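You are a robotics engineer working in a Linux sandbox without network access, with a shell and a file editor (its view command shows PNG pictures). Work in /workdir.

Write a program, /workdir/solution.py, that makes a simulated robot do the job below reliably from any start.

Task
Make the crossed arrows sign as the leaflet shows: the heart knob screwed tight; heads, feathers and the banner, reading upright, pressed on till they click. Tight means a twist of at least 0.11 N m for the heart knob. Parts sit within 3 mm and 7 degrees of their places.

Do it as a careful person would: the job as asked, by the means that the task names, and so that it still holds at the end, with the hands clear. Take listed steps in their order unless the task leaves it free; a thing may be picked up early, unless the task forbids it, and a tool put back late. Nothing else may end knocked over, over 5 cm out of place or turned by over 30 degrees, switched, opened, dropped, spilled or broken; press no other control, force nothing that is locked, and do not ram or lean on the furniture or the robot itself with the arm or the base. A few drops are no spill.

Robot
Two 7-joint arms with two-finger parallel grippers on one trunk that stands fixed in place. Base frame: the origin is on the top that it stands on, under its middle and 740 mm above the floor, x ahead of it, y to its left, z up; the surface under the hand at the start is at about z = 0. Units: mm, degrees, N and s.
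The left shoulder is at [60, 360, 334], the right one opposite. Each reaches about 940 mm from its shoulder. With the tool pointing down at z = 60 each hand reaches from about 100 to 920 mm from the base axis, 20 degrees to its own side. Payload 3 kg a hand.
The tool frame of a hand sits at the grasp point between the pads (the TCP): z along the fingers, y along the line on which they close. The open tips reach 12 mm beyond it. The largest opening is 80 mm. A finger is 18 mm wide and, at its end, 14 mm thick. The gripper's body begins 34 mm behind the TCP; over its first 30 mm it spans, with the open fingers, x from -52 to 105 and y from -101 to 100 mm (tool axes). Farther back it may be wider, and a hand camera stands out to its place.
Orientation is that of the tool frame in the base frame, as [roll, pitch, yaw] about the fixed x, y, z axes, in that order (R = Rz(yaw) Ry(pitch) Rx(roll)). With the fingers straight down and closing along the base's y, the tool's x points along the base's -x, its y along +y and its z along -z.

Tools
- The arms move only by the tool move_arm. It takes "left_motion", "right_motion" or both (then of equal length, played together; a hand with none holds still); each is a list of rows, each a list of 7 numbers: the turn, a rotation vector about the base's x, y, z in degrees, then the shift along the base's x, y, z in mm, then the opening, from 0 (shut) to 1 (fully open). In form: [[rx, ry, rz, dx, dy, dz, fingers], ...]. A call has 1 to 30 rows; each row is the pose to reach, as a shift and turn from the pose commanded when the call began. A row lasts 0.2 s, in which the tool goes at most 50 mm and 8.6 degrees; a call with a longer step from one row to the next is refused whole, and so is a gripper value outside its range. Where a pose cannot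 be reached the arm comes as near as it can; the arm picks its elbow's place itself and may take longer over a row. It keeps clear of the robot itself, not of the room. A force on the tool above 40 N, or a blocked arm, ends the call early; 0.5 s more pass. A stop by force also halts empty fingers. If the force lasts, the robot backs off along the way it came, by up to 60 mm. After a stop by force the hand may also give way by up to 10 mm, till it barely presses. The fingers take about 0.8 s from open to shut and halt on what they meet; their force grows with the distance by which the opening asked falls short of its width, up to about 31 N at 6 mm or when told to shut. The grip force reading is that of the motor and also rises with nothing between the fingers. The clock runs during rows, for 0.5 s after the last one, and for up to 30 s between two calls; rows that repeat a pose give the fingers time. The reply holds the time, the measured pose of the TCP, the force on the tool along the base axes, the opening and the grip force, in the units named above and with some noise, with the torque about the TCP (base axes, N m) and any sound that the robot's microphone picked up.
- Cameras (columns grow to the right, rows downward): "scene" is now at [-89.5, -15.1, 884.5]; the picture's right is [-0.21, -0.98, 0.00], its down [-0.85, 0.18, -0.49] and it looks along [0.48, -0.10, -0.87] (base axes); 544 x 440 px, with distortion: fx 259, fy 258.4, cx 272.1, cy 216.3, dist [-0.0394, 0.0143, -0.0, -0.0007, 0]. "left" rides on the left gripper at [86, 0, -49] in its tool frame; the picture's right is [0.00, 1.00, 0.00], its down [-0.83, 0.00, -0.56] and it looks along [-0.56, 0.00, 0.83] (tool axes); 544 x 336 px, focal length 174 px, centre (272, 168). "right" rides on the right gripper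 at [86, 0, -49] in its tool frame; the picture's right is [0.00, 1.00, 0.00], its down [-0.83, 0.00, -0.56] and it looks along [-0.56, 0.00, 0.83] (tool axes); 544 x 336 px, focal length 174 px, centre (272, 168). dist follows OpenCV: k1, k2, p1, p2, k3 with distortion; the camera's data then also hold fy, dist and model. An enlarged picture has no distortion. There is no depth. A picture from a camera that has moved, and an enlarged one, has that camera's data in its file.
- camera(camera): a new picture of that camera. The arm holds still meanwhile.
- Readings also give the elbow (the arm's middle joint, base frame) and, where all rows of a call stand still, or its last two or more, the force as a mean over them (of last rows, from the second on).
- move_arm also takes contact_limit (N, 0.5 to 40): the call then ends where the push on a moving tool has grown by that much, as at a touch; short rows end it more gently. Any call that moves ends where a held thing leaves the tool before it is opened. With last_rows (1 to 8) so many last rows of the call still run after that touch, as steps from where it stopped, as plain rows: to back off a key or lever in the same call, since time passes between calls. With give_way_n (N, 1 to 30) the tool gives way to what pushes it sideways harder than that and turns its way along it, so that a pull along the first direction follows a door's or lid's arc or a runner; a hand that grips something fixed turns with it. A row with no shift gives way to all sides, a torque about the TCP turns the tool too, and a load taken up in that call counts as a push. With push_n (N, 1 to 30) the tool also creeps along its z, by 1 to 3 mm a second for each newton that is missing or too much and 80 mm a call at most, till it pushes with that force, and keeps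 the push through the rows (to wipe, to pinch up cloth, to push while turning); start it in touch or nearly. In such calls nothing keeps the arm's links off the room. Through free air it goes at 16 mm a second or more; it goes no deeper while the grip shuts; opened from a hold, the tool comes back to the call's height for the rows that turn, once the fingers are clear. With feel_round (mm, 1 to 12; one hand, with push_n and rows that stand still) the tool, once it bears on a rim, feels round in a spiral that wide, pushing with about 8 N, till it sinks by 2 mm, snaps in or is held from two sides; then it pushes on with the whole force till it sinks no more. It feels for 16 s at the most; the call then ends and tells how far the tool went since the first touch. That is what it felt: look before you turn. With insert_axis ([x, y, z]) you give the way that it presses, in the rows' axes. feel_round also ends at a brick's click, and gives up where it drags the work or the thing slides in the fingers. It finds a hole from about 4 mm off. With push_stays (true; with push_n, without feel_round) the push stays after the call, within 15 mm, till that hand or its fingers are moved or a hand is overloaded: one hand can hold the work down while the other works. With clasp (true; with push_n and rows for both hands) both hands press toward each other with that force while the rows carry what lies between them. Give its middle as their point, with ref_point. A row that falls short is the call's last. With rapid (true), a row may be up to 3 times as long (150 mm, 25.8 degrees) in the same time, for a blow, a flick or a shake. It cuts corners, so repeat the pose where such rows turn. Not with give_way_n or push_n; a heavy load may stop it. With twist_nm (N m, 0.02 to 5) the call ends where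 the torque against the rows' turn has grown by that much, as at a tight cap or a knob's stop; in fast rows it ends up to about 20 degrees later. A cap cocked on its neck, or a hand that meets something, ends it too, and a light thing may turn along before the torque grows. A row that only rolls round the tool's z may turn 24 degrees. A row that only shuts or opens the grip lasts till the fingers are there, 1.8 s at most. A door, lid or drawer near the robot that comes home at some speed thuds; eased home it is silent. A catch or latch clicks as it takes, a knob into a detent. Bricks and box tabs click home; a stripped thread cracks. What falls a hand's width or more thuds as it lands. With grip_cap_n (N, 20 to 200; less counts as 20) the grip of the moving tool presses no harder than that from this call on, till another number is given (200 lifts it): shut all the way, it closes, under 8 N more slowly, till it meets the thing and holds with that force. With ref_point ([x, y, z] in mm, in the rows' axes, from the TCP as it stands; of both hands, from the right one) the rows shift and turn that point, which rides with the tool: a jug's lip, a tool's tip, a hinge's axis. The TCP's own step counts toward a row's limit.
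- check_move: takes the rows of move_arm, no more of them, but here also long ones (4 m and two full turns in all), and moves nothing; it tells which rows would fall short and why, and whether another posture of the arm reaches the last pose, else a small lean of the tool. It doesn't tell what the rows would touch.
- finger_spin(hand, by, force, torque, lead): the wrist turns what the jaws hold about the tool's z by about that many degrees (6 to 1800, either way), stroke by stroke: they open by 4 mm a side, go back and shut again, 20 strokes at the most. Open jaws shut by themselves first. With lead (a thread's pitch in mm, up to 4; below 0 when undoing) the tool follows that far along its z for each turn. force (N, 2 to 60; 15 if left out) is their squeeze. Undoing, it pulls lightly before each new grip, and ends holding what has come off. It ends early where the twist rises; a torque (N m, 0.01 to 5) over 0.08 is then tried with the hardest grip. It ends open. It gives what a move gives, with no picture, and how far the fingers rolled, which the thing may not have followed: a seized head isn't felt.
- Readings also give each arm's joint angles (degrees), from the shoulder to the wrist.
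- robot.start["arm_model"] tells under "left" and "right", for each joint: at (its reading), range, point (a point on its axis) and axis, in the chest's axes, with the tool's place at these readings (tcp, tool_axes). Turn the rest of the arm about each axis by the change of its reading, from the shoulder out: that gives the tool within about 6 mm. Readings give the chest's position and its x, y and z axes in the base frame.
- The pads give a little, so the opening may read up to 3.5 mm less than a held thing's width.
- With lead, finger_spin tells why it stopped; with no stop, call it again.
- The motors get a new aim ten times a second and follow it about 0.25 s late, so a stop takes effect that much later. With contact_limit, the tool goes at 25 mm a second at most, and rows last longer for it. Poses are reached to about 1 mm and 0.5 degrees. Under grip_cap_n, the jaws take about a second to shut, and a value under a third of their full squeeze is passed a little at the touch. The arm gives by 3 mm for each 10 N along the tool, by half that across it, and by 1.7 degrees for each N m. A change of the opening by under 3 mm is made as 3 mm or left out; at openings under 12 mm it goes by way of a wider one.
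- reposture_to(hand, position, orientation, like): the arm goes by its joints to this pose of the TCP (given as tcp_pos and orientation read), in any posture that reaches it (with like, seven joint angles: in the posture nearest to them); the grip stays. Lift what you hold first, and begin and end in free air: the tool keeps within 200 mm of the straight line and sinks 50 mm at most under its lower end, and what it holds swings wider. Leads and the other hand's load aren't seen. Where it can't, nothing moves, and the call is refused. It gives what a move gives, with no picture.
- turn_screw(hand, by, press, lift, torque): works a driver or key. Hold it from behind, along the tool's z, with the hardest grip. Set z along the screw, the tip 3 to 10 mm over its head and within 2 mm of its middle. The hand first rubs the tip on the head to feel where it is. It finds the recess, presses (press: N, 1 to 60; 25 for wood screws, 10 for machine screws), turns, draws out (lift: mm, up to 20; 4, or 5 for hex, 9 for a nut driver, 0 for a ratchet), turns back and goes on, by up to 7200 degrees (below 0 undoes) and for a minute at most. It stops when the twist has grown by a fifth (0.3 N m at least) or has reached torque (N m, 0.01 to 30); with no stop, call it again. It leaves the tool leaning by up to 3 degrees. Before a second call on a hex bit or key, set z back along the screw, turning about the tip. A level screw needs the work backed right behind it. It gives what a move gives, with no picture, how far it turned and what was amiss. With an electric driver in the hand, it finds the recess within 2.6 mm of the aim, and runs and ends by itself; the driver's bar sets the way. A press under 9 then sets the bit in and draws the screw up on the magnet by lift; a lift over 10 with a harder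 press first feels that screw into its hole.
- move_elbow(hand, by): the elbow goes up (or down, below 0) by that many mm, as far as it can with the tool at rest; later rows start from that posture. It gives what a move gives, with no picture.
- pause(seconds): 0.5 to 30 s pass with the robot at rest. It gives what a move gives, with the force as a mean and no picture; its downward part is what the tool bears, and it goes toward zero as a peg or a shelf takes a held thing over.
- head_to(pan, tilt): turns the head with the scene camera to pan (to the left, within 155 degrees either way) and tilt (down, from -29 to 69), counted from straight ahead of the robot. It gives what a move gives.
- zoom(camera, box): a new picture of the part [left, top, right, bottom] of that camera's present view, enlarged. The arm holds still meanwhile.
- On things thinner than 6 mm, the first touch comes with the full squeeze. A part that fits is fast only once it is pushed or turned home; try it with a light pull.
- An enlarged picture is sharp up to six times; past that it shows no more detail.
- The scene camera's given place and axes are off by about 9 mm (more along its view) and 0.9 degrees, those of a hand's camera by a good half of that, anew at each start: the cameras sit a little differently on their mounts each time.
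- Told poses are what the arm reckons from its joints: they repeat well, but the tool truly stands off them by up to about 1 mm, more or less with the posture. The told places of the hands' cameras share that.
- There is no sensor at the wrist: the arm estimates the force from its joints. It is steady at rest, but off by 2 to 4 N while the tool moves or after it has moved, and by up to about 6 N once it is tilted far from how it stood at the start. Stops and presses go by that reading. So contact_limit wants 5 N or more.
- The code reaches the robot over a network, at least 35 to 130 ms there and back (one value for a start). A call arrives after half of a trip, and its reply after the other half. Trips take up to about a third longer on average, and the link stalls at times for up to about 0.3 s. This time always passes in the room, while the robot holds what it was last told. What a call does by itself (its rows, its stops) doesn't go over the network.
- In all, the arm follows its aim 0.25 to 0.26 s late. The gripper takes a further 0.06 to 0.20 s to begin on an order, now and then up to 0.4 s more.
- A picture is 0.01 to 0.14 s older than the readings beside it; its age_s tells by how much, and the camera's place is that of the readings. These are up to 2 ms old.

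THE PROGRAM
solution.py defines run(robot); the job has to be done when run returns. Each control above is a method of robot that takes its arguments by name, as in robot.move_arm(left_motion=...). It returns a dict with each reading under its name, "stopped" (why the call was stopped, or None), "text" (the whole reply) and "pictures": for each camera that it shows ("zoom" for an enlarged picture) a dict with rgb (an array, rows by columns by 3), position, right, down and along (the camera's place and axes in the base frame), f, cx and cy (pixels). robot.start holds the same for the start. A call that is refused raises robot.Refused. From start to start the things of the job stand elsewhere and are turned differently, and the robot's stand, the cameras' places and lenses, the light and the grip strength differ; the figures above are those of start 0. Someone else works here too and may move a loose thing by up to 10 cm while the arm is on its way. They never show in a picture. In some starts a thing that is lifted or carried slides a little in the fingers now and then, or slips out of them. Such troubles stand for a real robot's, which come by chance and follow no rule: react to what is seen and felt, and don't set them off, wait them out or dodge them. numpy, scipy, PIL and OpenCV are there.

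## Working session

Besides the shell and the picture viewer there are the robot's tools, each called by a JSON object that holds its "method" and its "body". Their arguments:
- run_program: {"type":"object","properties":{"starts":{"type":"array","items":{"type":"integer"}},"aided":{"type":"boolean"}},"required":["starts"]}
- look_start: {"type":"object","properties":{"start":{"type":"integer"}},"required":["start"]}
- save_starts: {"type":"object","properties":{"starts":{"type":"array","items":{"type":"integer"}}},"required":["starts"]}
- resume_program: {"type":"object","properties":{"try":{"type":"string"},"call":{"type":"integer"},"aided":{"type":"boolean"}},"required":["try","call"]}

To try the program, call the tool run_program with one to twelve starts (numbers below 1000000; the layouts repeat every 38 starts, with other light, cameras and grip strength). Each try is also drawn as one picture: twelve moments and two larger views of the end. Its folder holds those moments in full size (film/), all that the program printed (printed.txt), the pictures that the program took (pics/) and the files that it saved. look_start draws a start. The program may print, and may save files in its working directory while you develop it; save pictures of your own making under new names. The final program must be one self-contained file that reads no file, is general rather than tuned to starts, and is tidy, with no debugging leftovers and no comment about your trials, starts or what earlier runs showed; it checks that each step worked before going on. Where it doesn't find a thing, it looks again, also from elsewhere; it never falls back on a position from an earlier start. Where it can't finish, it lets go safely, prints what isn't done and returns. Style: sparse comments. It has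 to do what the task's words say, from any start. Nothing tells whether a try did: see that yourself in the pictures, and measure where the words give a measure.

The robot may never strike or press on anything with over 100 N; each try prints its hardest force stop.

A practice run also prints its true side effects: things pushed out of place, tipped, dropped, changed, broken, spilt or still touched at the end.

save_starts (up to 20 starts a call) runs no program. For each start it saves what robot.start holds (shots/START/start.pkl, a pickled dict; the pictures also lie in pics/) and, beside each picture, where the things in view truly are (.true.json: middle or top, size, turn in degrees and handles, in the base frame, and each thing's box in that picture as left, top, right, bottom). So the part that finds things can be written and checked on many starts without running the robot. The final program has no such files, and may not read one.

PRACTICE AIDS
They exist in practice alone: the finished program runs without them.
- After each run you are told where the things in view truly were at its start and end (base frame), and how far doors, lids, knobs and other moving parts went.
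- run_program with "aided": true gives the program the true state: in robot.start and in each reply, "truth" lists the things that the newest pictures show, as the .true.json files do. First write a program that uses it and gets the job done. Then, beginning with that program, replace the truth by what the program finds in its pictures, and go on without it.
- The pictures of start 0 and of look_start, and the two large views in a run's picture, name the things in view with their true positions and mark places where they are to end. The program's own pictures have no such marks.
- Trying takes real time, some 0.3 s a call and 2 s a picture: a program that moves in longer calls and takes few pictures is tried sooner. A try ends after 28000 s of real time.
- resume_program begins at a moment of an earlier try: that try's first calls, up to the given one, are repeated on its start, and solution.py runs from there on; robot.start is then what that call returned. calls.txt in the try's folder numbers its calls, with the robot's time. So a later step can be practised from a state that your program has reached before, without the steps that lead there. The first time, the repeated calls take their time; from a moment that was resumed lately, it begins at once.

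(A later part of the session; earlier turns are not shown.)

```bash
cd /workdir; cat dev/src/g_look.py
```

```text
# ---------------------------------------------------------------- the kit, and where it is

TILTS = 0, 15, 30, 45, -10, -20, -27


class Thing:
    """A part of the kit. It belongs at seat, in its host's frame.

    Grips are given as (x, y, turn, height of what the fingertips stay above). Spare ones and tilted ones
    only serve to lay it elsewhere. At spot, fingertips can press it home.
    """

    def __init__(self, name, shape, colour, host=None, seat=None, spot=0, grips=(), spare=()):
        self.name, self.shape, self.colour, self.host, self.seat, self.spot = name, shape, colour, host, seat, spot
        self.pose, self.placed, self.done = None, False, False
        self.doubts, self.decoys, self.relays, self.seen_closely = Counter(), [], 0, False
        self.grips = []
        pad = lattice((-9, -50), (9, 50), 0.2)
        for (x, y, yaw, floor), half_turn, tilt in itertools.product([*grips, *spare], (0, 180), TILTS):
            level = frame(x, y, 0, yaw + half_turn)
            across = pad[shape.height_at(apply(level, pad)) > floor + 1][:, 1]
            height = floor + 2 + tip_depth(0 if shape is KNOB else tilt)
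            pose = level @ tool(0, (across.min() + across.max()) / 2, height, 0, tilt)
            self.grips.append(Grip(pose, np.ptp(across) + 0.6, tilt, (x, y, yaw, floor) in grips and not tilt))

    def goal(self):
        return self.host.pose @ self.seat

    def in_place(self, pose):
        """Whether it would stand on its pegs or its stud in this pose, home or not."""
        off = inv(self.goal()) @ pose
        if self.shape is KNOB:
            return norm(off[:2, 3]) < 6 and -10 < off[2, 3] < 2 and lean(off) < 10
        return norm(off[:2, 3]) < 2.8 and -4 < off[2, 3] < 6 and lean(off) < 6 and abs(heading(off)) < 4


def tip_depth(tilt):
    """How far the fingertips reach below the TCP."""
    return 12 * np.cos(np.radians(tilt)) + 9 * np.sin(np.radians(abs(tilt)))


def kit():
    """The sign, and its parts in the leaflet's order."""
    sign = Thing('sign', SIGN, PINK)
    arrows = [('white', WHITE, SHAFTS[0], 45), ('brown', BROWN, SHAFTS[1], 135)]
    shafts = [Thing(f'{name} shaft', shape, colour, sign, frame(z=18, yaw=yaw), -25, [(x, 0, 0, 0) for x in (-20, 20, -55, 55)],
                    [(-77, 0, 0, 0), (85, 0, 0, 0), (-77, 0, 90, 13.5), (84.5, 0, 90, 13.5)])
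              for name, colour, shape, yaw in arrows]
    knob = Thing('heart knob', KNOB, RED, sign, frame(z=38, yaw=29), 0, [(0, 0, 45, 12), (0, 0, 135, 12)],
                 [(0, 0, 0, 12), (0, 3, 90, 12), (0, 13, 90, 12), (-6, -6, 45, 12), (6, -6, 135, 12), (3, 3, 45, 12), (-3, 3, 135, 12)])
    heads = [Thing(f'{name} head', HEAD, colour, shaft, frame(95.5, 0, 14), -11, [(-20, 0, 0, 0)],
                   [(0, y, 90, 0) for y in (0, -6, 6)] + [(x, 0, yaw, 0) for x in (2, -13, -22) for yaw in (27, -27)] + [(-30, 0, 0, 0), (-12, 0, 0, 0)])
             for (name, colour, _, _), shaft in zip(arrows, shafts)]
    feathers = [Thing(f'{name} feather', FEATHER, colour, shaft, frame(-85, 0, 14), 8, [(8, 0, 0, 0)],
                      [(0, 0, 90, 0), (-10, 0, 0, 0), (-26, 0, 0, 0), (22, 0, 0, 0)])
                for (name, colour, _, _), shaft in zip(arrows, shafts)]
    banner = Thing('banner', BANNER, BLACK, sign, frame(0, -92, 18), 0, [(0, 0, 0, 0)], [(-26, 0, 0, 0), (26, 0, 0, 0)])
    return sign, [*shafts, knob, *heads, *feathers, banner]


class Bench:
    """Keeps track of the room and the kit by the cameras."""
    LOW, HIGH = np.array([0, -950]), np.array([700, 500])

    def __init__(self, robot):
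        self.robot, self.room = robot, Room()
        self.sign, self.parts = kit()
        self.arms = [Arm(robot, 'right', self.room, tool(270, -835, 330, 114)), Arm(robot, 'left', self.room, tool(380, 450, 400))]
        self.arms[0].other, self.arms[1].other = self.arms[::-1]

    def assembly(self):
        return [self.sign] + [part for part in self.parts if part.placed]

    def cover(self, thing):
        return [(other.shape, other.pose) for other in self.assembly() if other is not thing and other.pose is not None]

    def put(self, thing, pose):
        """Notes a thing's pose; what is mounted on it goes along."""
        for part in self.parts:
            if part.placed and part.host is thing:
                self.put(part, pose @ inv(thing.pose) @ part.pose)
        thing.pose = pose

    def match(self, thing, guess, views, loose):
        """The best fit near a rough guess, over the turns that its outline leaves open."""
        spread = (10, 10, 4 * loose, loose, loose, 10)
        if thing is self.sign:
            mounted = [(part.shape, part.colour, inv(thing.pose) @ part.pose) for part in self.assembly()[1:]]
            T, score = sign_turn(fit(SIGN, guess, views, (10, 10, 4 * loose, loose / 4, loose / 4, 0), reach=8)[0], views, mounted), -1
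            for x, y in ((0, 0), (0, 0), (2.5, 0), (-2.5, 0), (0, 2.5), (0, -2.5)):
                if score < 0.85:
                    guess = frame(*T[:3, 3], heading(T)) @ frame(x, y)
                    found = fit(SIGN, guess, views, (*spread[:5], 2), [(shape, guess @ seat) for shape, _, seat in mounted], 4)
                    T, score = max((T, score), found, key=lambda found: found[1])
            return T, score
        turns = range(0, 360, 30) if thing.shape is KNOB else (0,)
        T, score = max((fit(thing.shape, guess @ frame(yaw=turn), views, spread, self.cover(thing), 7) for turn in turns), key=lambda found: found[1])
        if thing.shape is BANNER:
            view = max(views, key=lambda view: view.shows(view.project(apply(T, BANNER.corners))).sum())
            T = T @ frame(yaw=180 * (lettering(T, view) < 0))
        if thing.shape in SHAFTS:
            T, score = fit(thing.shape, shaft_ends(T, views, thing.colour), views, spread, self.cover(thing), 4)
        return T, score

    def recognise(self, thing, views, low=LOW, high=HIGH, arm=None):
        """Looks for a thing in these pictures, and closer with the arm's camera. True if it is found."""
        best, found = {SIGN: 1.15, KNOB: 1.62}.get(thing.shape, 1.33), None
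        loose = 0.0 if arm and arm.calibrated else 1.0
        taken = [other.pose[:2, 3] for other in self.assembly() if other is not thing and other.shape is thing.shape]
        levels = (0, -14, 14) if loose and thing is self.sign else (0,)
        guesses = [guess for z in levels for guess in sightings(thing.shape, thing.colour, views, low, high, z)]
        for guess, patch in sorted(guesses, key=lambda guess: -guess[1]):
            if patch + 1 < best or any(norm(guess[:2, 3] - at) < 25 for at in taken + thing.decoys * (arm is None)):
                continue
            close = [arm.picture(apply(guess, thing.shape.corners * (1.25, 1.25, 1)))] if arm else views
            T, score = self.match(thing, guess, close, loose)
            if arm: print('   saw', thing.name, xyz(T), round(patch, 2), round(score, 2))  # DEBUG
            if patch + score > best and score > 0.55:
                best, found = patch + score, T
                if best > 1.6:
                    break
        if found is not None:
            if thing.pose is None or apart(thing.pose, found)[0] > 35:
                thing.doubts.clear()
            self.put(thing, flat(found))
            thing.seen_closely = not loose
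            self.room.vacate(apply(thing.pose, thing.shape.surface(2)) - (25 * loose, 0, 0))
        return found is not None

    def observe(self, arm, thing, radius=130):
        """Finds a thing anew near its last place, from where the arm is."""
        around = thing.pose[:2, 3]
        reach = radius + thing.shape.radius
        view = arm.picture()
        return self.recognise(thing, [view], around - reach, around + reach, arm) or self.aslant(arm, thing, view)

    def aslant(self, arm, thing, view):
        """Looks for a part that is not flat on the table: in its seat, on the sign or across something. True if found."""
        if thing is self.sign or not arm.calibrated:
            return False
        shape, guesses, places = thing.shape, [thing.pose] * bool(thing.pose[2, 3]), [(thing.pose, 5)]
        if self.refine(self.sign, [view], reach=6.0):
            guesses.append(thing.goal())
            places = [(self.sign.pose, 18), (self.sign.pose, 30), *places]
        for T, z in places:
            guesses += [guess for guess, _ in sightings(shape, thing.colour, [view], T[:2, 3] - 170, T[:2, 3] + 170, z, 2)]
        turns = range(0, 360, 60) if shape is KNOB else (0, 180) if shape in SHAFTS else (0,)
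        slants = [(0, 0), *arc(0, 0, min(14, 700 / shape.radius), n=4)]
        found, best = None, 0.8 if shape is KNOB else 0.7
        for guess in guesses:
            close = [arm.picture(apply(guess, shape.corners * (1.3, 1.3, 1)))]
            for yaw, slant in itertools.product(turns, slants):
                T = guess @ frame(0, 0, 0, yaw, *slant)
                for reach in (9, 4):
                    T, score = fit(shape, T, close, (8, 8, 6, 10, 10, 20), self.cover(thing), reach)
                if score > best and -3 < T[2, 3] < 65 and self.coloured(thing, T, close) > 0.6:
                    found, best = T, score
            print('   aslant', thing.name, found is not None and xyz(inv(self.sign.pose) @ found), round(best, 2))  # DEBUG
            if best > 0.92:
                break
        if found is not None:
            thing.pose = flat(found) if found[2, 3] < 3 and lean(found) < 4 else found
            thing.seen_closely, thing.placed = True, thing.in_place(found)
        return found is not None

    def coloured(self, thing, T, views):
        """The share of a thing's top that shows its colour."""
        found, seen = sample(views, apply(T, thing.shape.surface(3)))
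        return found[seen, thing.colour].sum() / max(1, seen.sum())

    def refine(self, thing, views, spread=(3, 3, 0.3, 0.1, 0.1, 2), reach=4.0, load=()):
        """Fits a thing where it is thought to be. True if it is there."""
        T, score = fit(thing.shape, thing.pose, views, spread, [*self.cover(thing), *load], reach)
        print('      fit', thing.name, xyz(inv(thing.pose) @ T), round(score, 2))  # DEBUG
        there = score > (0.48 if thing is self.sign else 0.55)
        if there:
            self.put(thing, T if thing.pose[2, 3] else flat(T))
        return there

    def survey(self, things):
        """Looks over the whole table with the scene camera and the parked right hand. Returns what is not found."""
        for arm in sorted(self.arms, key=lambda arm: np.allclose(arm.joints, arm.parked, atol=1)):
            arm.park()
        self.robot.head_to(pan=-15, tilt=62)
        whole = View(self.robot.camera(camera='scene')['pictures']['scene'])
        views = [View(enlarged(self.robot, 'scene', whole, np.c_[box(x, x + 395, y, y + 340), np.zeros(4)]), whole.table)
                 for x in (0, 395) for y in (-930, -590, -250, 90)]
        if not self.room.table.any():
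            self.room.survey([whole, *views])
        missing = [thing for thing in things if not self.recognise(thing, views)]
        if missing:
            view = self.arms[0].picture()
            missing = [thing for thing in missing if not self.recognise(thing, [view], arm=self.arms[0])]
        return missing

    def use(self, arm):
        arm.other.park()
        return arm

    def vantages(self, point, height, arms=None):
        """Poses from which a hand camera sees this point well, the easiest first."""
        options = []
        for arm, yaw, back in itertools.product(arms or self.arms, range(0, 360, 30), (0.3, 0.7)):
            T = frame(*point, yaw=yaw) @ tool(50 - back * height, 0, height)
            options.append((arm.ease(T) + 2 * back + arm.handicap + max(apart(arm.pose, T)) / 400, arm, T))
        return [option[1:] for option in sorted(options, key=first) if option[0] < np.inf]

    def tour(self, thing, count=3):
        """Takes a hand camera to a few sides of a thing's last place, and yields the arm at each."""
        used = []
        for arm, T in self.vantages(thing.pose[:2, 3], 190):
            if len(used) < count and all(apart(T, other)[1] > 80 for other in used):
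                used.append(T)
                try:
                    if not arm.calibrated and thing is not self.sign:
                        self.calibrate(arm)
                    self.use(arm).travel(T)
                except Trouble:
                    continue
                yield arm

    def search(self, thing):
        """Looks near the last place, then over the whole table, then from above patch by patch."""
        if thing.pose is not None:
            if any(self.observe(arm, thing, 200) for arm in self.tour(thing)):
                return
            thing.decoys.append(thing.pose[:2, 3])
        if not self.survey([thing]):
            return
        for x, y in itertools.product((200, 480), (-260, -520, -780, 0, 260)):
            over_table = self.room.bare(lattice((x - 150, y - 150), (x + 150, y + 150), 10)).mean() > 0.1
            for arm, T in self.vantages((x, y), 290)[:int(over_table)]:
                self.use(arm).travel(T)
                if self.recognise(thing, [arm.picture()], arm=arm):
                    return
        raise Trouble(f'the {thing.name} is nowhere to be seen')

    def calibrate(self, arm):
        """Finds how the hand camera really sits, from three sides of the sign."""
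        seen, arm.handicap = [], arm.handicap + 3
        options = [frame(yaw=yaw) @ tool(-back, side, z) for yaw in range(0, 360, 30) for back, side, z in ((35, 40, 170), (70, -40, 210), (150, 0, 210))]
        for _ in range(9):
            poses = [frame(*self.sign.pose[:2, 3]) @ T for T in options]
            costs = [arm.ease(T) + norm(option[:2, 3]) / 100 + sum(4 * max(0, 1 - apart(T, view.hand[0])[1] / 110) for view, _ in seen)
                     for T, option in zip(poses, options)]
            if min(costs) == np.inf:
                break
            options.pop(int(np.argmin(costs)))
            self.use(arm).travel(poses[np.argmin(costs)])
            if not self.observe(arm, self.sign):
                seen = []
                self.search(self.sign)
                continue
            view = arm.picture(apply(self.sign.pose, SIGN.corners))
            T, score = self.match(self.sign, self.sign.pose, [view], 1.0)
            T, score = fit(SIGN, T, [view], (5, 5, 5, 1, 1, 1), self.cover(self.sign), 1.5)
            seen = seen[-2:] + [(view, T)] * int(score > 0.7)
            if len(seen) == 3 and self.solve_mount(arm, seen):
                return
        raise Trouble(f'the {arm.side} camera could not be calibrated')

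    def solve_mount(self, arm, seen):
        rim, guess = np.c_[arc(0, 0, 110, n=8), np.full(8, 18)], self.sign.pose

        def misses(p):
            sign = apply(guess @ frame(p[6], p[7], 0, p[8]), rim)
            off = [apply(view.told @ twist(p[:6]) @ inv(view.pose) @ T, rim) - sign for view, T in seen]
            return np.r_[np.ravel(off), p[:6] / (6, 6, 6, 0.7, 0.7, 0.7)]

        p = optimize.least_squares(misses, np.zeros(9)).x
        error = np.abs(misses(p)[:-6]).max()
        print('   mount', arm.side, p[:6].round(2), round(error, 2))  # DEBUG
        if error < 0.8:
            arm.mount, arm.calibrated, arm.handicap = twist(p[:6]), True, 0.0
            self.put(self.sign, guess @ frame(p[6], p[7], 0, p[8]))
            self.sign.seen_closely = True
            arm.picture()
        return arm.calibrated
```

```bash
cd /workdir; sed -n 1,370p dev/src/h_job.py
```

```text
# ---------------------------------------------------------------- the job

CARRY, HOVER, LOOK, ON_STUD, HOME = 66.0, 47.0, 90.0, 34.5, 32.0
TIGHT = 0.31  # N m: well over the 0.11 asked, as the reading is noisy
UNDERSIDE = [(x, y, -35) for x in (-20, 20) for y in range(-100, 101, 25)] + [(x, y, -49) for x in (-52, 80, 95, 111) for y in (-14, 14)]


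def fingertips(grip, near, far):
    """Points under the fingers, between these distances from the part's sides, in the part's frame."""
    side = lattice((-9, grip.width / 2 + near), (9, grip.width / 2 + far), 3).reshape(-1, 3)
    return apply(flat(grip.pose), np.vstack([side, -side]))


def covers(shape, margin, points):
    within = (points[..., :2] > shape.low - margin) & (points[..., :2] < shape.high + margin)
    return within.all(-1) & (norm(points[..., :2], axis=-1) < shape.radius + margin)


def footprint(shape, margin):
    points = lattice(shape.low - margin + 1, shape.high + margin, 6)
    return points[covers(shape, margin, points)]


class Job(Bench):
    def __init__(self, robot):
        super().__init__(robot)
        self.knob = next(part for part in self.parts if part.shape is KNOB)
        self.held, self.facing, self.twists = None, None, [0.0]

    # Planning.

    def seating(self, part, grip_pose, goal):
        """The hand's poses from above a part's seat down to it; for the knob, on into its first quarter turn."""
        T = goal @ grip_pose
        turns = (-30, -60, -90) if part.shape is KNOB else ()
        return [raised(T, CARRY - goal[2, 3]), T, *[about(T, goal[:3, 3], angle) for angle in turns]]

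    def seat_costs(self, part, goal):
        return {(arm, i): arm.ease(*self.seating(part, grip.pose, goal)) + self.sign.doubts[part, arm, i]
                for arm in self.arms for i, grip in enumerate(part.grips) if grip.mounts}

    def cramped(self, T):
        """Whether a tilted hand hangs low over something."""
        low = apply(T, UNDERSIDE)
        over_sign = norm(low[:, :2] - self.sign.pose[:2, 3], axis=1) < 135
        return ((low[:, 2] < 28) & ~self.room.bare(low) | (low[:, 2] < 45) & over_sign).any()

    def fitted(self, part, pose, grip):
        """The grip, set higher where the part lies on other things so that the fingertips clear them; None if they can't."""
        if not pose[2, 3]:
            return grip
        tips = apply(levelled(pose), fingertips(grip, 2, 20))
        floor = [apply(pose, (*grip.pose[:2, 3], 0))[2]]
        for other in (self.sign, *self.parts):
            if other is not part and other.pose is not None:
                tops = other.shape.height_at(apply(inv(other.pose), tips))
                floor.extend(tops[tops > 0] + other.pose[2, 3])
        lift = max(0, max(floor) + 2 + tip_depth(0) - grip.pose[2, 3] - floor[0])
        if grip.tilt or lift > (5 if part.shape.height < 12 else 9):
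            return None
        return grip._replace(pose=raised(grip.pose, lift + floor[0] - pose[2, 3]), mounts=False)

    def grasps(self, part, pose, extra, count=6):
        """The few easiest ways to take a part from this pose; extra gives what each costs afterwards."""
        candidates, options = [], []
        for (arm, i), cost in extra.items():
            grip = self.fitted(part, pose, part.grips[i])
            if grip is None or cost == np.inf or self.cramped(T := levelled(pose) @ grip.pose):
                continue
            if pose is part.pose:
                cost += part.doubts[arm, i] + part.doubts[arm] + min(1.0, max(apart(arm.pose, arm.above(T, LOOK))) / 100)
                cost += 0 if pose[2, 3] else 6 * (1 - self.room.bare(apply(pose, fingertips(grip, 8, 20))).mean())
            candidates.append((cost + arm.handicap + abs(grip.tilt) / 15 + norm(grip.pose[:2, 3]) / 40 + 0.5 * (not grip.mounts), arm, i, T))
        for cost, arm, i, T in sorted(candidates, key=first):
            if len(options) == count and cost > options[-1][0]:
                break
            cost += arm.ease(T, *arm.ascent(T, LOOK))
            options = sorted(options + [(cost, arm, i)] * bool(cost < np.inf), key=first)[:count]
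        return options

    def any_grasps(self, part, pose, count):
        return self.grasps(part, pose, {(arm, i): 0.0 for arm in self.arms for i in range(len(part.grips))}, count)

    def haul(self, part, pose, arm, i, spot=None):
        """The posture from which to take a part, and whether it can then be kept level as far as the spot or its seat."""
        grip = self.fitted(part, pose, part.grips[i])
        T = levelled(pose) @ grip.pose
        lift = [arm.above(T, LOOK), arm.above(T, 45), T, *arm.ascent(T, CARRY - pose[2, 3])]
        last = self.seating(part, grip.pose, part.goal()) if spot is None else [raised(spot @ grip.pose, CARRY), spot @ grip.pose]
        arm.chain.load(part.shape, inv(grip.pose))
        level = arm.course(lift, last)[1]
        run = level or arm.thread(lift)[1]
        arm.chain.load()
        return run and run[0], bool(level)

    def spots(self, part, arm, grip, start, seats=None):
        """Bare places near start to lay a part down; with seats, only those from which it can be mounted with ease."""
        points, misses = np.vstack([footprint(part.shape, 22), fingertips(grip, 15, 27)]), 0
        places = lattice((120, -760), (480, 340), 40).reshape(-1, 3)
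        poses = [(norm(place[:2] - start[:2, 3]) + abs(turn), frame(*place, heading(start) + turn))
                 for place in places if self.room.bare(place) for turn in (0, 45, -45, 90, -90)]
        for _, pose in sorted(poses, key=first):
            T = pose @ grip.pose
            if not self.room.bare(apply(pose, points)).all() or self.cramped(T) or arm.ease(raised(T, CARRY), T) > 4:
                continue
            onward = [way for cost, *way in self.grasps(part, pose, seats) if cost < min(seats.values()) + 4.5] if seats else []
            if not seats or onward and (misses > 25 or any(self.haul(part, pose, *way)[1] for way in onward[:2])):
                yield pose
            else:
                misses += 1 if onward else 0

    def plan(self, part, seats):
        """Which arm and grip take the part, in which posture, and where it is laid down first if it can't go straight on."""
        ways = [(np.inf, None)]

        def consider(cost, arm, i, spot):
            like, level = self.haul(part, part.pose, arm, i, spot)
            if like is not None:
                ways.append((cost + 12 * (not level), (arm, i, like, spot)))
                ways.sort(key=first)

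        for cost, arm, i in [] if part.pose[2, 3] else self.grasps(part, part.pose, seats):
            if cost < ways[0][0]:
                consider(cost, arm, i, None)
        detour = min(seats.values()) + 6 + 4 * part.relays
        for cost, arm, i in self.any_grasps(part, part.pose, 4) if detour < ways[0][0] else []:
            if cost + detour < ways[0][0]:
                for spot in itertools.islice(self.spots(part, arm, part.grips[i], part.pose, seats), 5):
                    consider(cost + detour, arm, i, spot)
                    if ways[0][0] <= cost + detour:
                        break
        return ways[0][1]

    def easing(self, part):
        """By how much to turn the sign so that a part's seat is easy to reach; mostly not at all."""
        waiting = [other for other in self.parts if not other.placed and other is not part]

        def cost(other, angle):
            return min(self.seat_costs(other, about(other.goal(), self.sign.pose[:2, 3], angle)).values())

        def total(angle):
            bother = (0.7 + abs(angle) / 300 + self.sign.doubts[part]) * bool(angle)
            return cost(part, angle) + bother + 0.25 * sum(min(cost(other, angle), 2) for other in waiting)

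        return 0 if cost(part, 0) < 1.4 else min(sorted(range(-180, 180, 30), key=abs), key=total)

    def nudges(self, part):
        """Short pushes with the shut fingertips that bring a part to where it can be gripped, the best first."""
        tips = np.array(list(itertools.product((-9, 9), (-14, 0, 14), (12, 6, 0, -6))))
        options = []
        for length, bearing in itertools.product((30, 60, 100), range(0, 360, 30)):
            if options and not bearing:
                break
            along = frame(*part.pose[:2, 3], 0, bearing)
            shifts = [along @ frame(length * share) @ inv(along) for share in (0.33, 0.67, 1)]
            swept = np.vstack([apply(shift @ part.pose, footprint(part.shape, 6)) for shift in shifts])
            if self.crowded(part, swept).mean() > 0.02:
                continue
            body, ways = apply(inv(along) @ part.pose, part.shape.surface(2)), []
            for arm, yaw, tilt in itertools.product(self.arms, range(0, 360, 45), (0, -27, 20, 48)):
                hand = tool(0, 0, 2.5 + tip_depth(tilt), yaw, tilt)
                low = apply(hand, tips)
                low = low[low[:, 2] < part.shape.height + 3]
                start = along @ frame(body[np.abs(body[:, 1]) < np.abs(low[:, 1]).max() + 3, 0].min() - low[:, 0].max() - 4)
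                way = [start @ hand, *[shift @ start @ hand for shift in shifts]]
                if not self.crowded(part, apply(start, low)).any() and not any(map(self.cramped, way)):
                    cost = arm.ease(*arm.ascent(way[0], LOOK)[::-1], *way) + arm.handicap + abs(tilt) / 15
                    ways.append((cost + part.doubts[arm, bearing] + length / 30, arm, bearing, way))
            cost, *way = min(ways, key=first, default=(np.inf,))
            if cost < min([option[0] for option in options], default=np.inf):
                options += [(cost + after, *way) for after, _, _ in self.any_grasps(part, shifts[-1] @ part.pose, 1)]
        return sorted(options, key=first)

    def crowded(self, part, points):
        """Which of the points have something other than this part on them."""
        return ~self.room.bare(points) & ~covers(part.shape, 12, apply(inv(part.pose), points))

    # Handling.

    def approach(self, arm, T, *onward):
        """Takes the hand to where it looks down on the pose T, in a posture that suits T and the poses after it."""
        run = arm.thread([*arm.ascent(T, LOOK)[::-1], T, *onward], None, 30)[1]
        self.use(arm).travel(arm.above(T, LOOK), run and run[0])

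    def nudge(self, part):
        """Pushes a part over the table to where the hand can take it."""
        part.doubts['nudges'] += 1
        for _, arm, bearing, way in self.nudges(part)[:1]:
            if not arm.calibrated:
                return self.calibrate(arm)
            part.doubts[arm, bearing] += 3
            before = part.pose
            self.approach(arm, *way)
            if not self.observe(arm, part):
                return self.search(part)
            if max(apart(before, part.pose)) > 3:
                return None
            arm.grip(0)
            arm.go(*arm.ascent(way[0], LOOK)[1::-1])
            if arm.lower(way[0], 1.5) < 2:
                part.seen_closely = False
                arm.glide(*way[1:], speed=4, contact_limit=8)
                part.pose = frame(*(arm.pose - way[0])[:2, 3]) @ part.pose
                print('   slid', part.name, xyz(part.pose), arm.force)  # DEBUG
                arm.go(between(arm.aim, way[0], 4 / max(4, apart(arm.aim, way[0])[0])), speed=4)
            arm.rise(LOOK + 14)
            return self.observe(arm, part)
        for arm in self.tour(part):
            self.observe(arm, part)
        raise Trouble(f'the {part.name} is out of reach')

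    def take(self, arm, part, i):
        grip = self.fitted(part, part.pose, part.grips[i])
        part.doubts[arm, i] += 3
        part.doubts[arm] += 1
        if grip is None:
            raise Trouble(f'the fingers have no room beside the {part.name}')
        arm.grip(grip.width + 10)
        arm.go(*arm.ascent(levelled(part.pose) @ grip.pose, LOOK)[1::-1])
        view = arm.picture(apply(part.pose, part.shape.corners * 1.2))
        if not self.refine(part, [view]) or part.shape is BANNER and lettering(part.pose, view) < 0:
            part.seen_closely = False
            raise Trouble(f'the {part.name} no longer lies as it did')
        T = levelled(part.pose) @ grip.pose
        arm.go(raised(T, 24))
        if arm.lower(T, 1.5) > 2:
            raise Trouble(f'something is in the way beside the {part.name}')
        self.clasp(arm, part, grip)
        print('   grip', part.name, arm.side, i, arm.width, xyz(inv(T) @ arm.pose), arm.force, arm.joints.round())  # DEBUG
        if not part.pose[2, 3]:
            self.room.table[self.room.cells(*apply(part.pose, lattice(part.shape.low, part.shape.high, 2)).T[:2])] = True
        arm.chain.load(part.shape, self.in_hand)
        arm.go(*arm.ascent(T, CARRY - part.pose[2, 3]), speed=12)
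        part.doubts.clear()

    def clasp(self, arm, part, grip):
        arm.grip(0)
        self.held, self.in_hand = (arm, part, grip), inv(grip.pose)
        self.check_grip()

    def check_grip(self):
        arm, part, grip = self.held
        if abs(arm.width + 1 - grip.width) > (3.5 if grip.mounts else 8):
            raise Trouble(f'the {part.name} is not held as it should be')

    def weigh_up(self, views):
        """Measures how the held part lies in the hand."""
        arm, part, grip = self.held
        self.check_grip()
        for spread, reach in (((2, 1, 1, 0.7, 2, 1), 3.0), ((8, 2, 4, 3, 10, 3), 8.0)):
            T, score = fit(part.shape, arm.pose @ self.in_hand, views, spread, self.cover(part), reach)
            print('      held', xyz(grip.pose @ inv(arm.pose) @ T), round(score, 2))  # DEBUG
            mm, degrees = apart(T @ grip.pose, arm.pose)
            if score > 0.55 and mm < 12 and degrees < 12:
                self.in_hand = inv(arm.pose) @ T
                return
        raise Trouble(f'the {part.name} has slid too far in the fingers')

    def let_go(self, clearance=10):
        """Opens the hand where it is and lifts it clear."""
        arm, part, grip = self.held
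        part.pose, part.seen_closely, self.held = arm.pose @ self.in_hand, False, None
        if not part.placed:
            part.pose = flat(part.pose)
        arm.chain.load()
        arm.unload()
        arm.grip(max(arm.width, grip.width) + clearance)
        arm.go(raised(arm.aim, 22), speed=6)
        arm.rise(arm.pose[2, 3] + LOOK - 22)

    def lay(self, spots):
        """Lays the held part on the first of these spots that it can get to and that is still bare."""
        arm, part, grip = self.held
        for spot in spots:
            T = spot @ inv(self.in_hand)
            if arm.ease(raised(T, CARRY), T) == np.inf:
                continue
            arm.carry(raised(T, CARRY), T)
            before = self.room.table.copy()
            view = arm.picture()
            points = apply(spot, footprint(part.shape, 5))
            hidden = view.hidden(points, [(part.shape, raised(arm.pose @ self.in_hand, dz)) for dz in (-4, 0, 4)])
            bare = self.room.bare(points[~hidden])
            self.room.table |= before
            if (~bare).sum() > 0.15 * len(points):
                self.room.table[self.room.cells(*points[~hidden][~bare].T[:2])] = False
                continue
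            arm.go(raised(T, 30))
            arm.lower(raised(T, -0.3))
            return self.let_go()
        raise Trouble(f'there is no room to lay down the {part.name}')

    # Mounting.

    def line_up(self):
        """Brings the held part exactly over its seat, going by pictures that show both."""
        arm, part, _ = self.held
        for _ in range(4):
            arm.carry(*self.seating(part, inv(self.in_hand), part.goal()))
            self.check_grip()
            if self.refine(self.sign, [arm.picture()], reach=6.0, load=[(part.shape, arm.pose @ self.in_hand)]):
                break
            arm.rise(210)
            if not self.observe(arm, self.sign):
                self.sign.seen_closely = False
                raise Trouble('the sign is no longer there')
        views = [arm.lens]
        for attempt in range(5):
            near = part.shape.corners[np.abs(part.shape.corners[:, 0]) < 50]
            wanted = np.vstack([apply(part.goal(), np.c_[box(-50, 50, -25, 25), np.zeros(4)]), apply(arm.pose @ self.in_hand, near)])
            views = [arm.picture()] * bool(attempt) + views[:not attempt]
            views.append(arm.picture(wanted))
            self.weigh_up(views)
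            load = [(part.shape, arm.pose @ self.in_hand)]
            seen = self.refine(self.sign, views, (2, 2, 0.5, 0.1, 0.1, 1), 3.0, load)
            if not (part.host.placed and self.refine(part.host, views, (0.7, 0.7, 0.3, 0.1, 0.1, 0.7), 1.5, load) or seen):
                raise Trouble(f'the seat of the {part.name} is not to be seen')
            goal = flat(part.goal(), HOVER)
            T = goal @ inv(self.in_hand)
            print('    off', xyz(inv(goal) @ arm.pose @ self.in_hand))  # DEBUG
            if max(apart(arm.pose, T)) < 1.8:
                return at_height(goal, self.height(part)) @ inv(self.in_hand)
            arm.go(T, speed=8)
        raise Trouble(f'the {part.name} could not be lined up')

    def height(self, part):
        return part.seat[2, 3] + (self.height(part.host) if part.host.host else 0)

    def insert(self, arm, part, T, radius):
        """Lowers the held part onto its pegs, and tries round about where it lands on their tips. True once it is on."""
        limit, above = 6 if part.shape in (HEAD, FEATHER, BANNER) else 2.5, raised(T, HOVER - self.height(part))
        for x, y in [(0, 0), *arc(0, 0, radius, n=int(4.5 * radius) * (part.shape not in SHAFTS))]:
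            arm.go(frame(x, y) @ above, speed=4)
            short = arm.lower(frame(x, y, -0.5) @ T)
            print('    short', round(short, 2), arm.force, xyz(inv(T) @ arm.pose), arm.joints[3])  # DEBUG
            if short < limit:
                return True
            arm.unload()
            arm.go(at_height(arm.aim, above[2, 3]), speed=4)
        return False

    def attach(self):
        arm, part, _ = self.held
        clicks = arm.clicks
        for radius in (1.2, 2.1, 1.2):
            T = self.line_up()
            if self.insert(arm, part, T, radius):
                break
            arm.go(raised(T, CARRY - self.height(part)), speed=8)
        else:
            raise Trouble(f'the {part.name} does not go on')
        part.pose, part.placed = arm.pose @ self.in_hand, True
        if part.shape is KNOB:
            return self.screw(part)
        if arm.clicks == clicks:
            arm.push(8 if part.shape in SHAFTS else 30)
        print('    push', arm.force, xyz(inv(T) @ arm.pose))  # DEBUG
        part.done = arm.clicks > clicks and part.shape not in SHAFTS
        self.let_go()
        part.pose = part.goal()
        self.confirm(arm, part)

    def confirm(self, arm, part):
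        """Checks by eye that the part sits in its place. A shaft is done once it lies flat there."""
        views = [arm.picture(), arm.picture(apply(part.pose, part.shape.corners * 1.3))]
        self.sign.seen_closely = self.refine(self.sign, views)
        there = self.refine(part, views, (1.5, 1.5, 1, 0.5, 1, 2)) and part.in_place(part.pose)
        if not there and not part.done:
```

```bash
cd /workdir; sed -n 371,720p dev/src/h_job.py
```

```text
            part.pose, part.placed, part.seen_closely = flat(part.pose), False, False
            raise Trouble(f'the {part.name} does not sit right')
        if part.shape in SHAFTS:
            part.done = part.pose[2, 3] < self.height(part) + 3 and abs(part.pose[2, 0]) < 0.025
        if part.done:
            part.pose = flat(part.pose if there else part.goal(), self.height(part))

    def press(self, part):
        """Presses a part that stands in its place home with the shut fingertips."""
        hands = {(arm, yaw): tool(part.spot, 0, part.shape.slabs[0][2] + 12, yaw) for arm in self.arms for yaw in range(0, 360, 30)}
        costs = {key: key[0].ease(part.pose @ T, *key[0].ascent(part.pose @ T, LOOK)) + key[0].handicap + part.doubts[key]
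                 for key, T in hands.items()}
        key = min(costs, key=costs.get)
        if costs[key] < np.inf:
            arm, local = key[0], hands[key]
            if not arm.calibrated:
                return self.calibrate(arm)
            part.doubts[key] += 2
            self.approach(arm, part.pose @ local)
            if not self.refine(self.sign, [arm.picture()]):
                return self.search(self.sign)
            self.confirm(arm, part)
            T, clicks = flat(part.pose, self.height(part)) @ local, arm.clicks
            arm.grip(0)
            arm.go(raised(T, 18))
            arm.lower(raised(T, -0.5))
            arm.push(10 if part.shape in SHAFTS else 32, 3)
            proud = arm.pose[2, 3] - T[2, 3]
            print('    press', proud, arm.force)  # DEBUG
            part.done = part.shape not in SHAFTS and (arm.clicks > clicks or proud < 0.3)
            arm.unload()
            arm.go(raised(T, 15), speed=15)
            arm.rise(T[2, 3] + LOOK)
            self.confirm(arm, part)
        if not part.done:
            part.placed = part.shape not in SHAFTS or sum(part.doubts.values()) < 3
            raise Trouble(f'the {part.name} is not pressed home')

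    def knob_height(self, arm, knob):
        """Measures how the knob stands on the stud."""
        centred = frame(*self.sign.pose[:2, 3], ON_STUD)
        views = [arm.picture(apply(centred, KNOB.corners * 1.5))]
        T, score = fit(KNOB, self.match(knob, centred, views, 0.2)[0], views, (2, 2, 4, 0.3, 0.3, 4), self.cover(knob), 3)
        print('    on stud', xyz(inv(self.sign.pose) @ T), round(score, 2))  # DEBUG
        if score < 0.7 or not knob.in_place(T):
            knob.placed = knob.seen_closely = knob.done
            raise Trouble('the knob is not on the stud')
        knob.pose = flat(T, HOME if knob.done else ON_STUD)
        return T[2, 3]

    def seize(self, knob, angle):
        """Grips the knob on its stud, ready to turn it by this angle or a share of it, which it returns.

        Returns nothing if something else had to be done first.
        """
        def cost(arm, i, turn):
            T = knob.pose @ knob.grips[i].pose
            ease = arm.thread([*arm.ascent(T, LOOK)[::-1], *self.spin(T, turn)], None, 22)[0]
            return ease + angle / turn + arm.handicap + knob.doubts[arm, i]

        mounting = [i for i, grip in enumerate(knob.grips) if grip.mounts]
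        costs = {way: cost(*way) for way in itertools.product(self.arms, mounting, angle / np.arange(1, 2 + abs(angle) // 70))}
        arm, i, turn = min(costs, key=costs.get)
        if costs[arm, i, turn] == np.inf:
            raise Trouble('the knob is out of reach')
        if not arm.calibrated:
            return self.calibrate(arm)
        knob.doubts[arm, i] += 2.5
        grip, before = knob.grips[i], knob.pose
        self.approach(arm, *self.spin(knob.pose @ grip.pose, turn))
        if not self.refine(self.sign, [arm.picture()]):
            return self.search(self.sign)
        self.knob_height(arm, knob)
        if apart(before, knob.pose)[1] > 20:
            return None
        arm.grip(70)
        arm.go(raised(knob.pose @ grip.pose, 30))
        if arm.lower(knob.pose @ grip.pose, 1.5) > 2:
            raise Trouble('something is in the way beside the knob')
        self.clasp(arm, knob, grip)
        return turn

    def spin(self, T, angle):
        return [about(T, self.knob.pose[:2, 3], turn) for turn in np.linspace(0, angle, int(abs(angle) / 31) + 2)]

    def turn_sign(self, goal):
        """Turns the whole sign to this heading by its tight knob, just clear of the table so that the knob takes no twist."""
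        sign, knob = self.sign, self.knob
        for _ in range(5):
            if not sign.seen_closely:
                self.search(sign)
            angle = wrap(goal - heading(sign.pose))
            if abs(angle) < 15:
                return knob.doubts.clear()
            turn = self.seize(knob, angle)
            if not turn:
                continue
            arm, sign.seen_closely = self.held[0], False
            twist = heading(inv(sign.pose) @ knob.pose)  # DEBUG
            before, poses = arm.pose, self.spin(raised(arm.aim, 6), turn)
            while len(poses) > 1 and arm.thread(poses, arm.joints, 25)[1] is None:
                poses.pop()
            try:
                arm.follow(poses, 12)
                print('   lifted', arm.force, arm.pose[2, 3] - before[2, 3], arm.width, len(poses))  # DEBUG
                arm.lower(at_height(arm.aim, before[2, 3]), 1.5)
            finally:
                self.put(sign, flat(arm.pose @ inv(before) @ sign.pose))
            self.let_go(20)
            expected = sign.pose  # DEBUG
            self.observe(arm, sign)
            print('   turned', round(angle), round(turn), sign.seen_closely, xyz(inv(expected) @ sign.pose), 'knob was %.1f' % twist)  # DEBUG

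    def screw(self, knob):
        """Turns the held knob home, stroke by stroke, bearing down so that the sign stays put."""
        arm, push, twists = self.held[0], 10, self.twists

        def rising():
            twists.append(arm.moment[2])
            last = twists[-2:] - np.median(twists)
            return last[-1] > 0.26 or last.mean() > 0.17 or arm.pose[2, 3] < 52

        tight = len(twists) > 1 and self.resists(arm)
        for _ in range(40):
            push = min(20, push + 4 * (self.track(arm, knob) > 5))
            if tight:
                break
            poses = self.stroke(arm, knob, arm.aim, arm.joints)
            if not poses:
                self.regrip(arm, knob)
                poses = self.stroke(arm, knob, arm.aim, arm.joints)
            try:
                stopped = arm.follow([arm.aim, *poses], 8, rising, push)
                print('    turn', len(poses), np.round(np.array(twists[-len(poses) - 1:]) * 100), arm.force, arm.joints.round())  # DEBUG
                tight = stopped and self.resists(arm)
            except Trouble:
                pass
        else:
            raise Trouble('the knob does not get tight')
        self.let_go(20)
        self.sign.seen_closely = self.refine(self.sign, [arm.picture()])
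        if self.knob_height(arm, knob) > HOME + 1.5:
            raise Trouble('the knob is not yet down')
        knob.pose, knob.done = at_height(knob.pose, HOME), True
        knob.doubts.clear()

    def stroke(self, arm, knob, T, start):
        """The poses through which the hand can turn the knob from T. They lie close where the heart stands upright."""
        T, turned = tool(*T[:3, 3], heading(T) + 180), heading(inv(self.sign.pose) @ knob.pose)
        angles = sorted((turned - mark) % 360 for mark in (-1, 4, *range(45, 360, 45)))
        poses = [T] + [about(T, knob.pose[:2, 3], -angle) for angle in angles if 3 < angle < 290]
        return next((poses[1:n] for n in range(len(poses), 1, -1) if arm.thread(poses[:n], start, 8)[0] < np.inf), [])

    def resists(self, arm):
        """Turns the held knob on by a few degrees, till it is plain whether it takes a firm twist."""
        twists, idle, axis = [], np.median(self.twists), (arm.pose @ self.in_hand)[:2, 3]

        def firm():
            return len(twists) > 2 and np.mean(twists[-3:]) > TIGHT

        def plain():
            twists.append(arm.moment[2] - idle)
            return firm() or len(twists) > 2 and np.mean(twists) < 0.13

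        arm.follow([about(arm.aim, axis, -angle) for angle in (2, 4, 6, 9, 12, 15)], 8, plain, 15)
        print('    twist', np.round(np.array(twists) * 100), arm.force, arm.width)  # DEBUG
        return firm()

    def track(self, arm, knob):
        """Finds the sign under the held knob; returns how far it has turned along."""
        self.check_grip()
        held, view = arm.pose @ self.in_hand, arm.picture()
        held, before = frame(*held[:2, 3], ON_STUD, heading(held)), frame(*held[:2, 3], 0, heading(self.sign.pose))
        shafts = [(part.shape, part.colour, part.seat) for part in self.parts if part.shape in SHAFTS]
        self.put(self.sign, sign_turn(before, [view], shafts, (-100, 12)))
        knob.pose = held
        if not self.refine(self.sign, [view], reach=6.0) or arm.pose[2, 3] < 52:
            self.sign.seen_closely = False
            raise Trouble('the sign is not under the knob as it should be')
        knob.pose = held
        print('    track', xyz(inv(self.sign.pose) @ held)[[0, 1, 5]], 'along %.1f' % heading(inv(self.sign.pose) @ before))  # DEBUG
        return heading(inv(self.sign.pose) @ before)

    def regrip(self, arm, knob):
        """Lets go of the knob, turns the hand back and grips it again."""
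        arm.unload()
        knob.pose, self.held = at_height(knob.pose, ON_STUD), None
        arm.chain.load()
        arm.grip(78)
        options = []
        for grip in (grip for grip in knob.grips if grip.mounts):
            T = knob.pose @ grip.pose
            back = (heading(T) - heading(arm.pose) + 45) % 360 - 45
            shares = np.linspace(0, 1, int(abs(back) / 70) + 2)[1:]
            way = [between(arm.pose, about(T, T[:2, 3], -back), share) for share in shares]
            way = [about(W, W[:2, 3], back * share) for W, share in zip(way, shares)]
            cost, run = arm.thread(way, arm.joints, 13)
            if run:
                options.append((len(self.stroke(arm, knob, T, run[-1])), -cost, grip, way))
        length, _, grip, way = max(options, key=lambda option: option[:2], default=(0, 0, None, None))
        if not length:
            raise Trouble('the knob cannot be turned from here')
        if arm.follow(way, 13):
            raise Trouble('the hand met something beside the knob')
        seen, score = fit(KNOB, knob.pose, [arm.picture(apply(knob.pose, KNOB.corners * 1.4))], (2, 2, 3, 0.1, 0.1, 5), reach=4)
        print('      knob', xyz(inv(knob.pose) @ seen), round(score, 2))  # DEBUG
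        if score < 0.6:
            raise Trouble('the knob is not where it was left')
        if norm((seen - knob.pose)[:2, 3]) > 2.5 or abs(heading(inv(knob.pose) @ seen)) > 4:
            knob.pose = frame(*seen[:2, 3], ON_STUD, heading(seen))
            arm.go(knob.pose @ grip.pose, speed=8)
        self.clasp(arm, knob, grip)

    # The whole.

    def advance(self, part):
        """Does the next thing that the part needs."""
        if not self.sign.seen_closely:
            vantages = [] if self.sign.pose is None else self.vantages(self.sign.pose[:2, 3], 190)
            if vantages and not vantages[0][0].calibrated:
                return self.calibrate(vantages[0][0])
            return self.search(self.sign)
        if self.facing is None:
            self.facing = heading(self.sign.pose)
        if part.pose is None:
            return self.search(part)
        if part.placed:
            return self.seize(part, -90) and self.screw(part) if part is self.knob else self.press(part)
        angle = self.knob.done and not part.pose[2, 3] and self.easing(part)
        if angle:
            self.sign.doubts[part] += 0.5
            return self.turn_sign(heading(self.sign.pose) + angle)
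        seats = self.seat_costs(part, part.goal())
        stuck = sum(part.doubts[arm] for arm in self.arms) > 2 + 2 * part.doubts['nudges']
        way = None if stuck else self.plan(part, seats)
        if way is None:
            if not part.seen_closely:
                return self.search(part)
            if min(seats.values()) == np.inf:
                raise Trouble(f'the seat of the {part.name} is out of reach')
            return self.nudge(part)
        arm, i, like, spot = way
        if not arm.calibrated:
            return self.calibrate(arm)
        T, before, known = arm.above(levelled(part.pose) @ part.grips[i].pose, LOOK), part.pose, part.seen_closely
        if not known or max(apart(arm.pose, T)) > 30 or np.abs(arm.joints - like).max() > 50:
            part.doubts[arm, i] += 4
            self.use(arm).travel(T, like)
            astray = strides(like[None], arm.joints)[0, 0] > 50
            part.doubts[arm, i] -= 2 if astray else 4
            if not self.observe(arm, part):
                return self.search(part)
            if not known or astray or part.placed or max(apart(before, part.pose)) > 8:
                return
        self.take(arm, part, i)
        if spot is None:
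            self.sign.doubts[part, arm, i] += 2.5
            self.attach()
        else:
            part.relays += 1
            self.lay(itertools.chain([spot], itertools.islice(self.spots(part, arm, part.grips[i], spot, seats), 3)))

    def recover(self):
        """Frees the hands after a step went wrong: what is held is laid down on bare table."""
        if self.held:
            arm, part, grip = self.held
            if arm.width > 5 and arm.pose[2, 3] > grip.pose[2, 3] + 5 and not part.placed:
                try:
                    arm.rise(CARRY + grip.pose[2, 3], 8)
                    self.lay(itertools.islice(self.spots(part, arm, grip, arm.pose @ self.in_hand), 12))
                except (Trouble, self.robot.Refused):
                    if self.held and arm.width > 5:
                        arm.lower(at_height(arm.pose, grip.pose[2, 3]))
        if self.held:
            self.let_go()
        for arm in self.arms:
            if arm.pose[2, 3] < LOOK:
                arm.unload()
                arm.rise(LOOK + 14, 10)

    def attempt(self, step, *arguments):
        """Runs a step. False if it went wrong."""
        try:
            step(*arguments)
        except Exception as trouble:
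            print(f'Setback: {trouble}.')
            print('      at', self.robot.n, [f'{f.name}:{f.lineno}' for f in _tb.extract_tb(trouble.__traceback__)][1:])  # DEBUG
            return False
        return True

    def complete(self, part):
        """Works on a part till it is on; gives up after several setbacks."""
        setbacks = 0
        part.done or print('==', part.name, 'call', self.robot.n)  # DEBUG
        for _ in range(60):
            if part.done or setbacks > 11:
                break
            if not self.attempt(self.advance, part):
                setbacks += 1
                self.attempt(self.recover)
        return part.done

    def review(self):
        """Looks the sign over from up to three sides; what is not seen in its place counts as not done."""
        unseen = [part for part in self.parts if part.done and part.shape not in SHAFTS]
        for arm in self.tour(self.sign):
            if self.observe(arm, self.sign):
                unseen = [part for part in unseen if not self.sits(arm, part)]
            if not unseen:
                break
        for part in unseen:
            part.done = False

    def sits(self, arm, part):
        view = arm.picture(apply(part.pose, part.shape.corners * 1.3))
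        T, score = fit(part.shape, part.pose, [view], (1.5, 1.5, 1, 0.5, 1, 2), self.cover(part), 4)
        print('   review', part.name, xyz(inv(part.goal()) @ T), round(score, 2))  # DEBUG
        return score > 0.55 and part.in_place(T)

    def work(self):
        self.attempt(self.survey, [self.sign, *self.parts])
        for _ in range(2):
            if not all(self.complete(part) or part.placed for part in self.parts):
                break
            for _ in range(3):
                if self.knob.done and abs(wrap(heading(self.sign.pose) - self.facing)) > 25 and not self.attempt(self.turn_sign, self.facing):
                    self.attempt(self.recover)
            if self.attempt(self.review) and all(part.done for part in self.parts):
                break

    def withdraw(self):
        self.attempt(self.recover)
        for arm in sorted(self.arms, key=lambda arm: np.allclose(arm.joints, arm.parked, atol=1)):
            self.attempt(arm.park)


def run(robot):
    job = Job(robot)
    job.work()
    job.withdraw()
    undone = [part.name for part in job.parts if not part.done]
    print(f'Not done: {", ".join(undone)}.' if undone else 'The sign is finished.')
```

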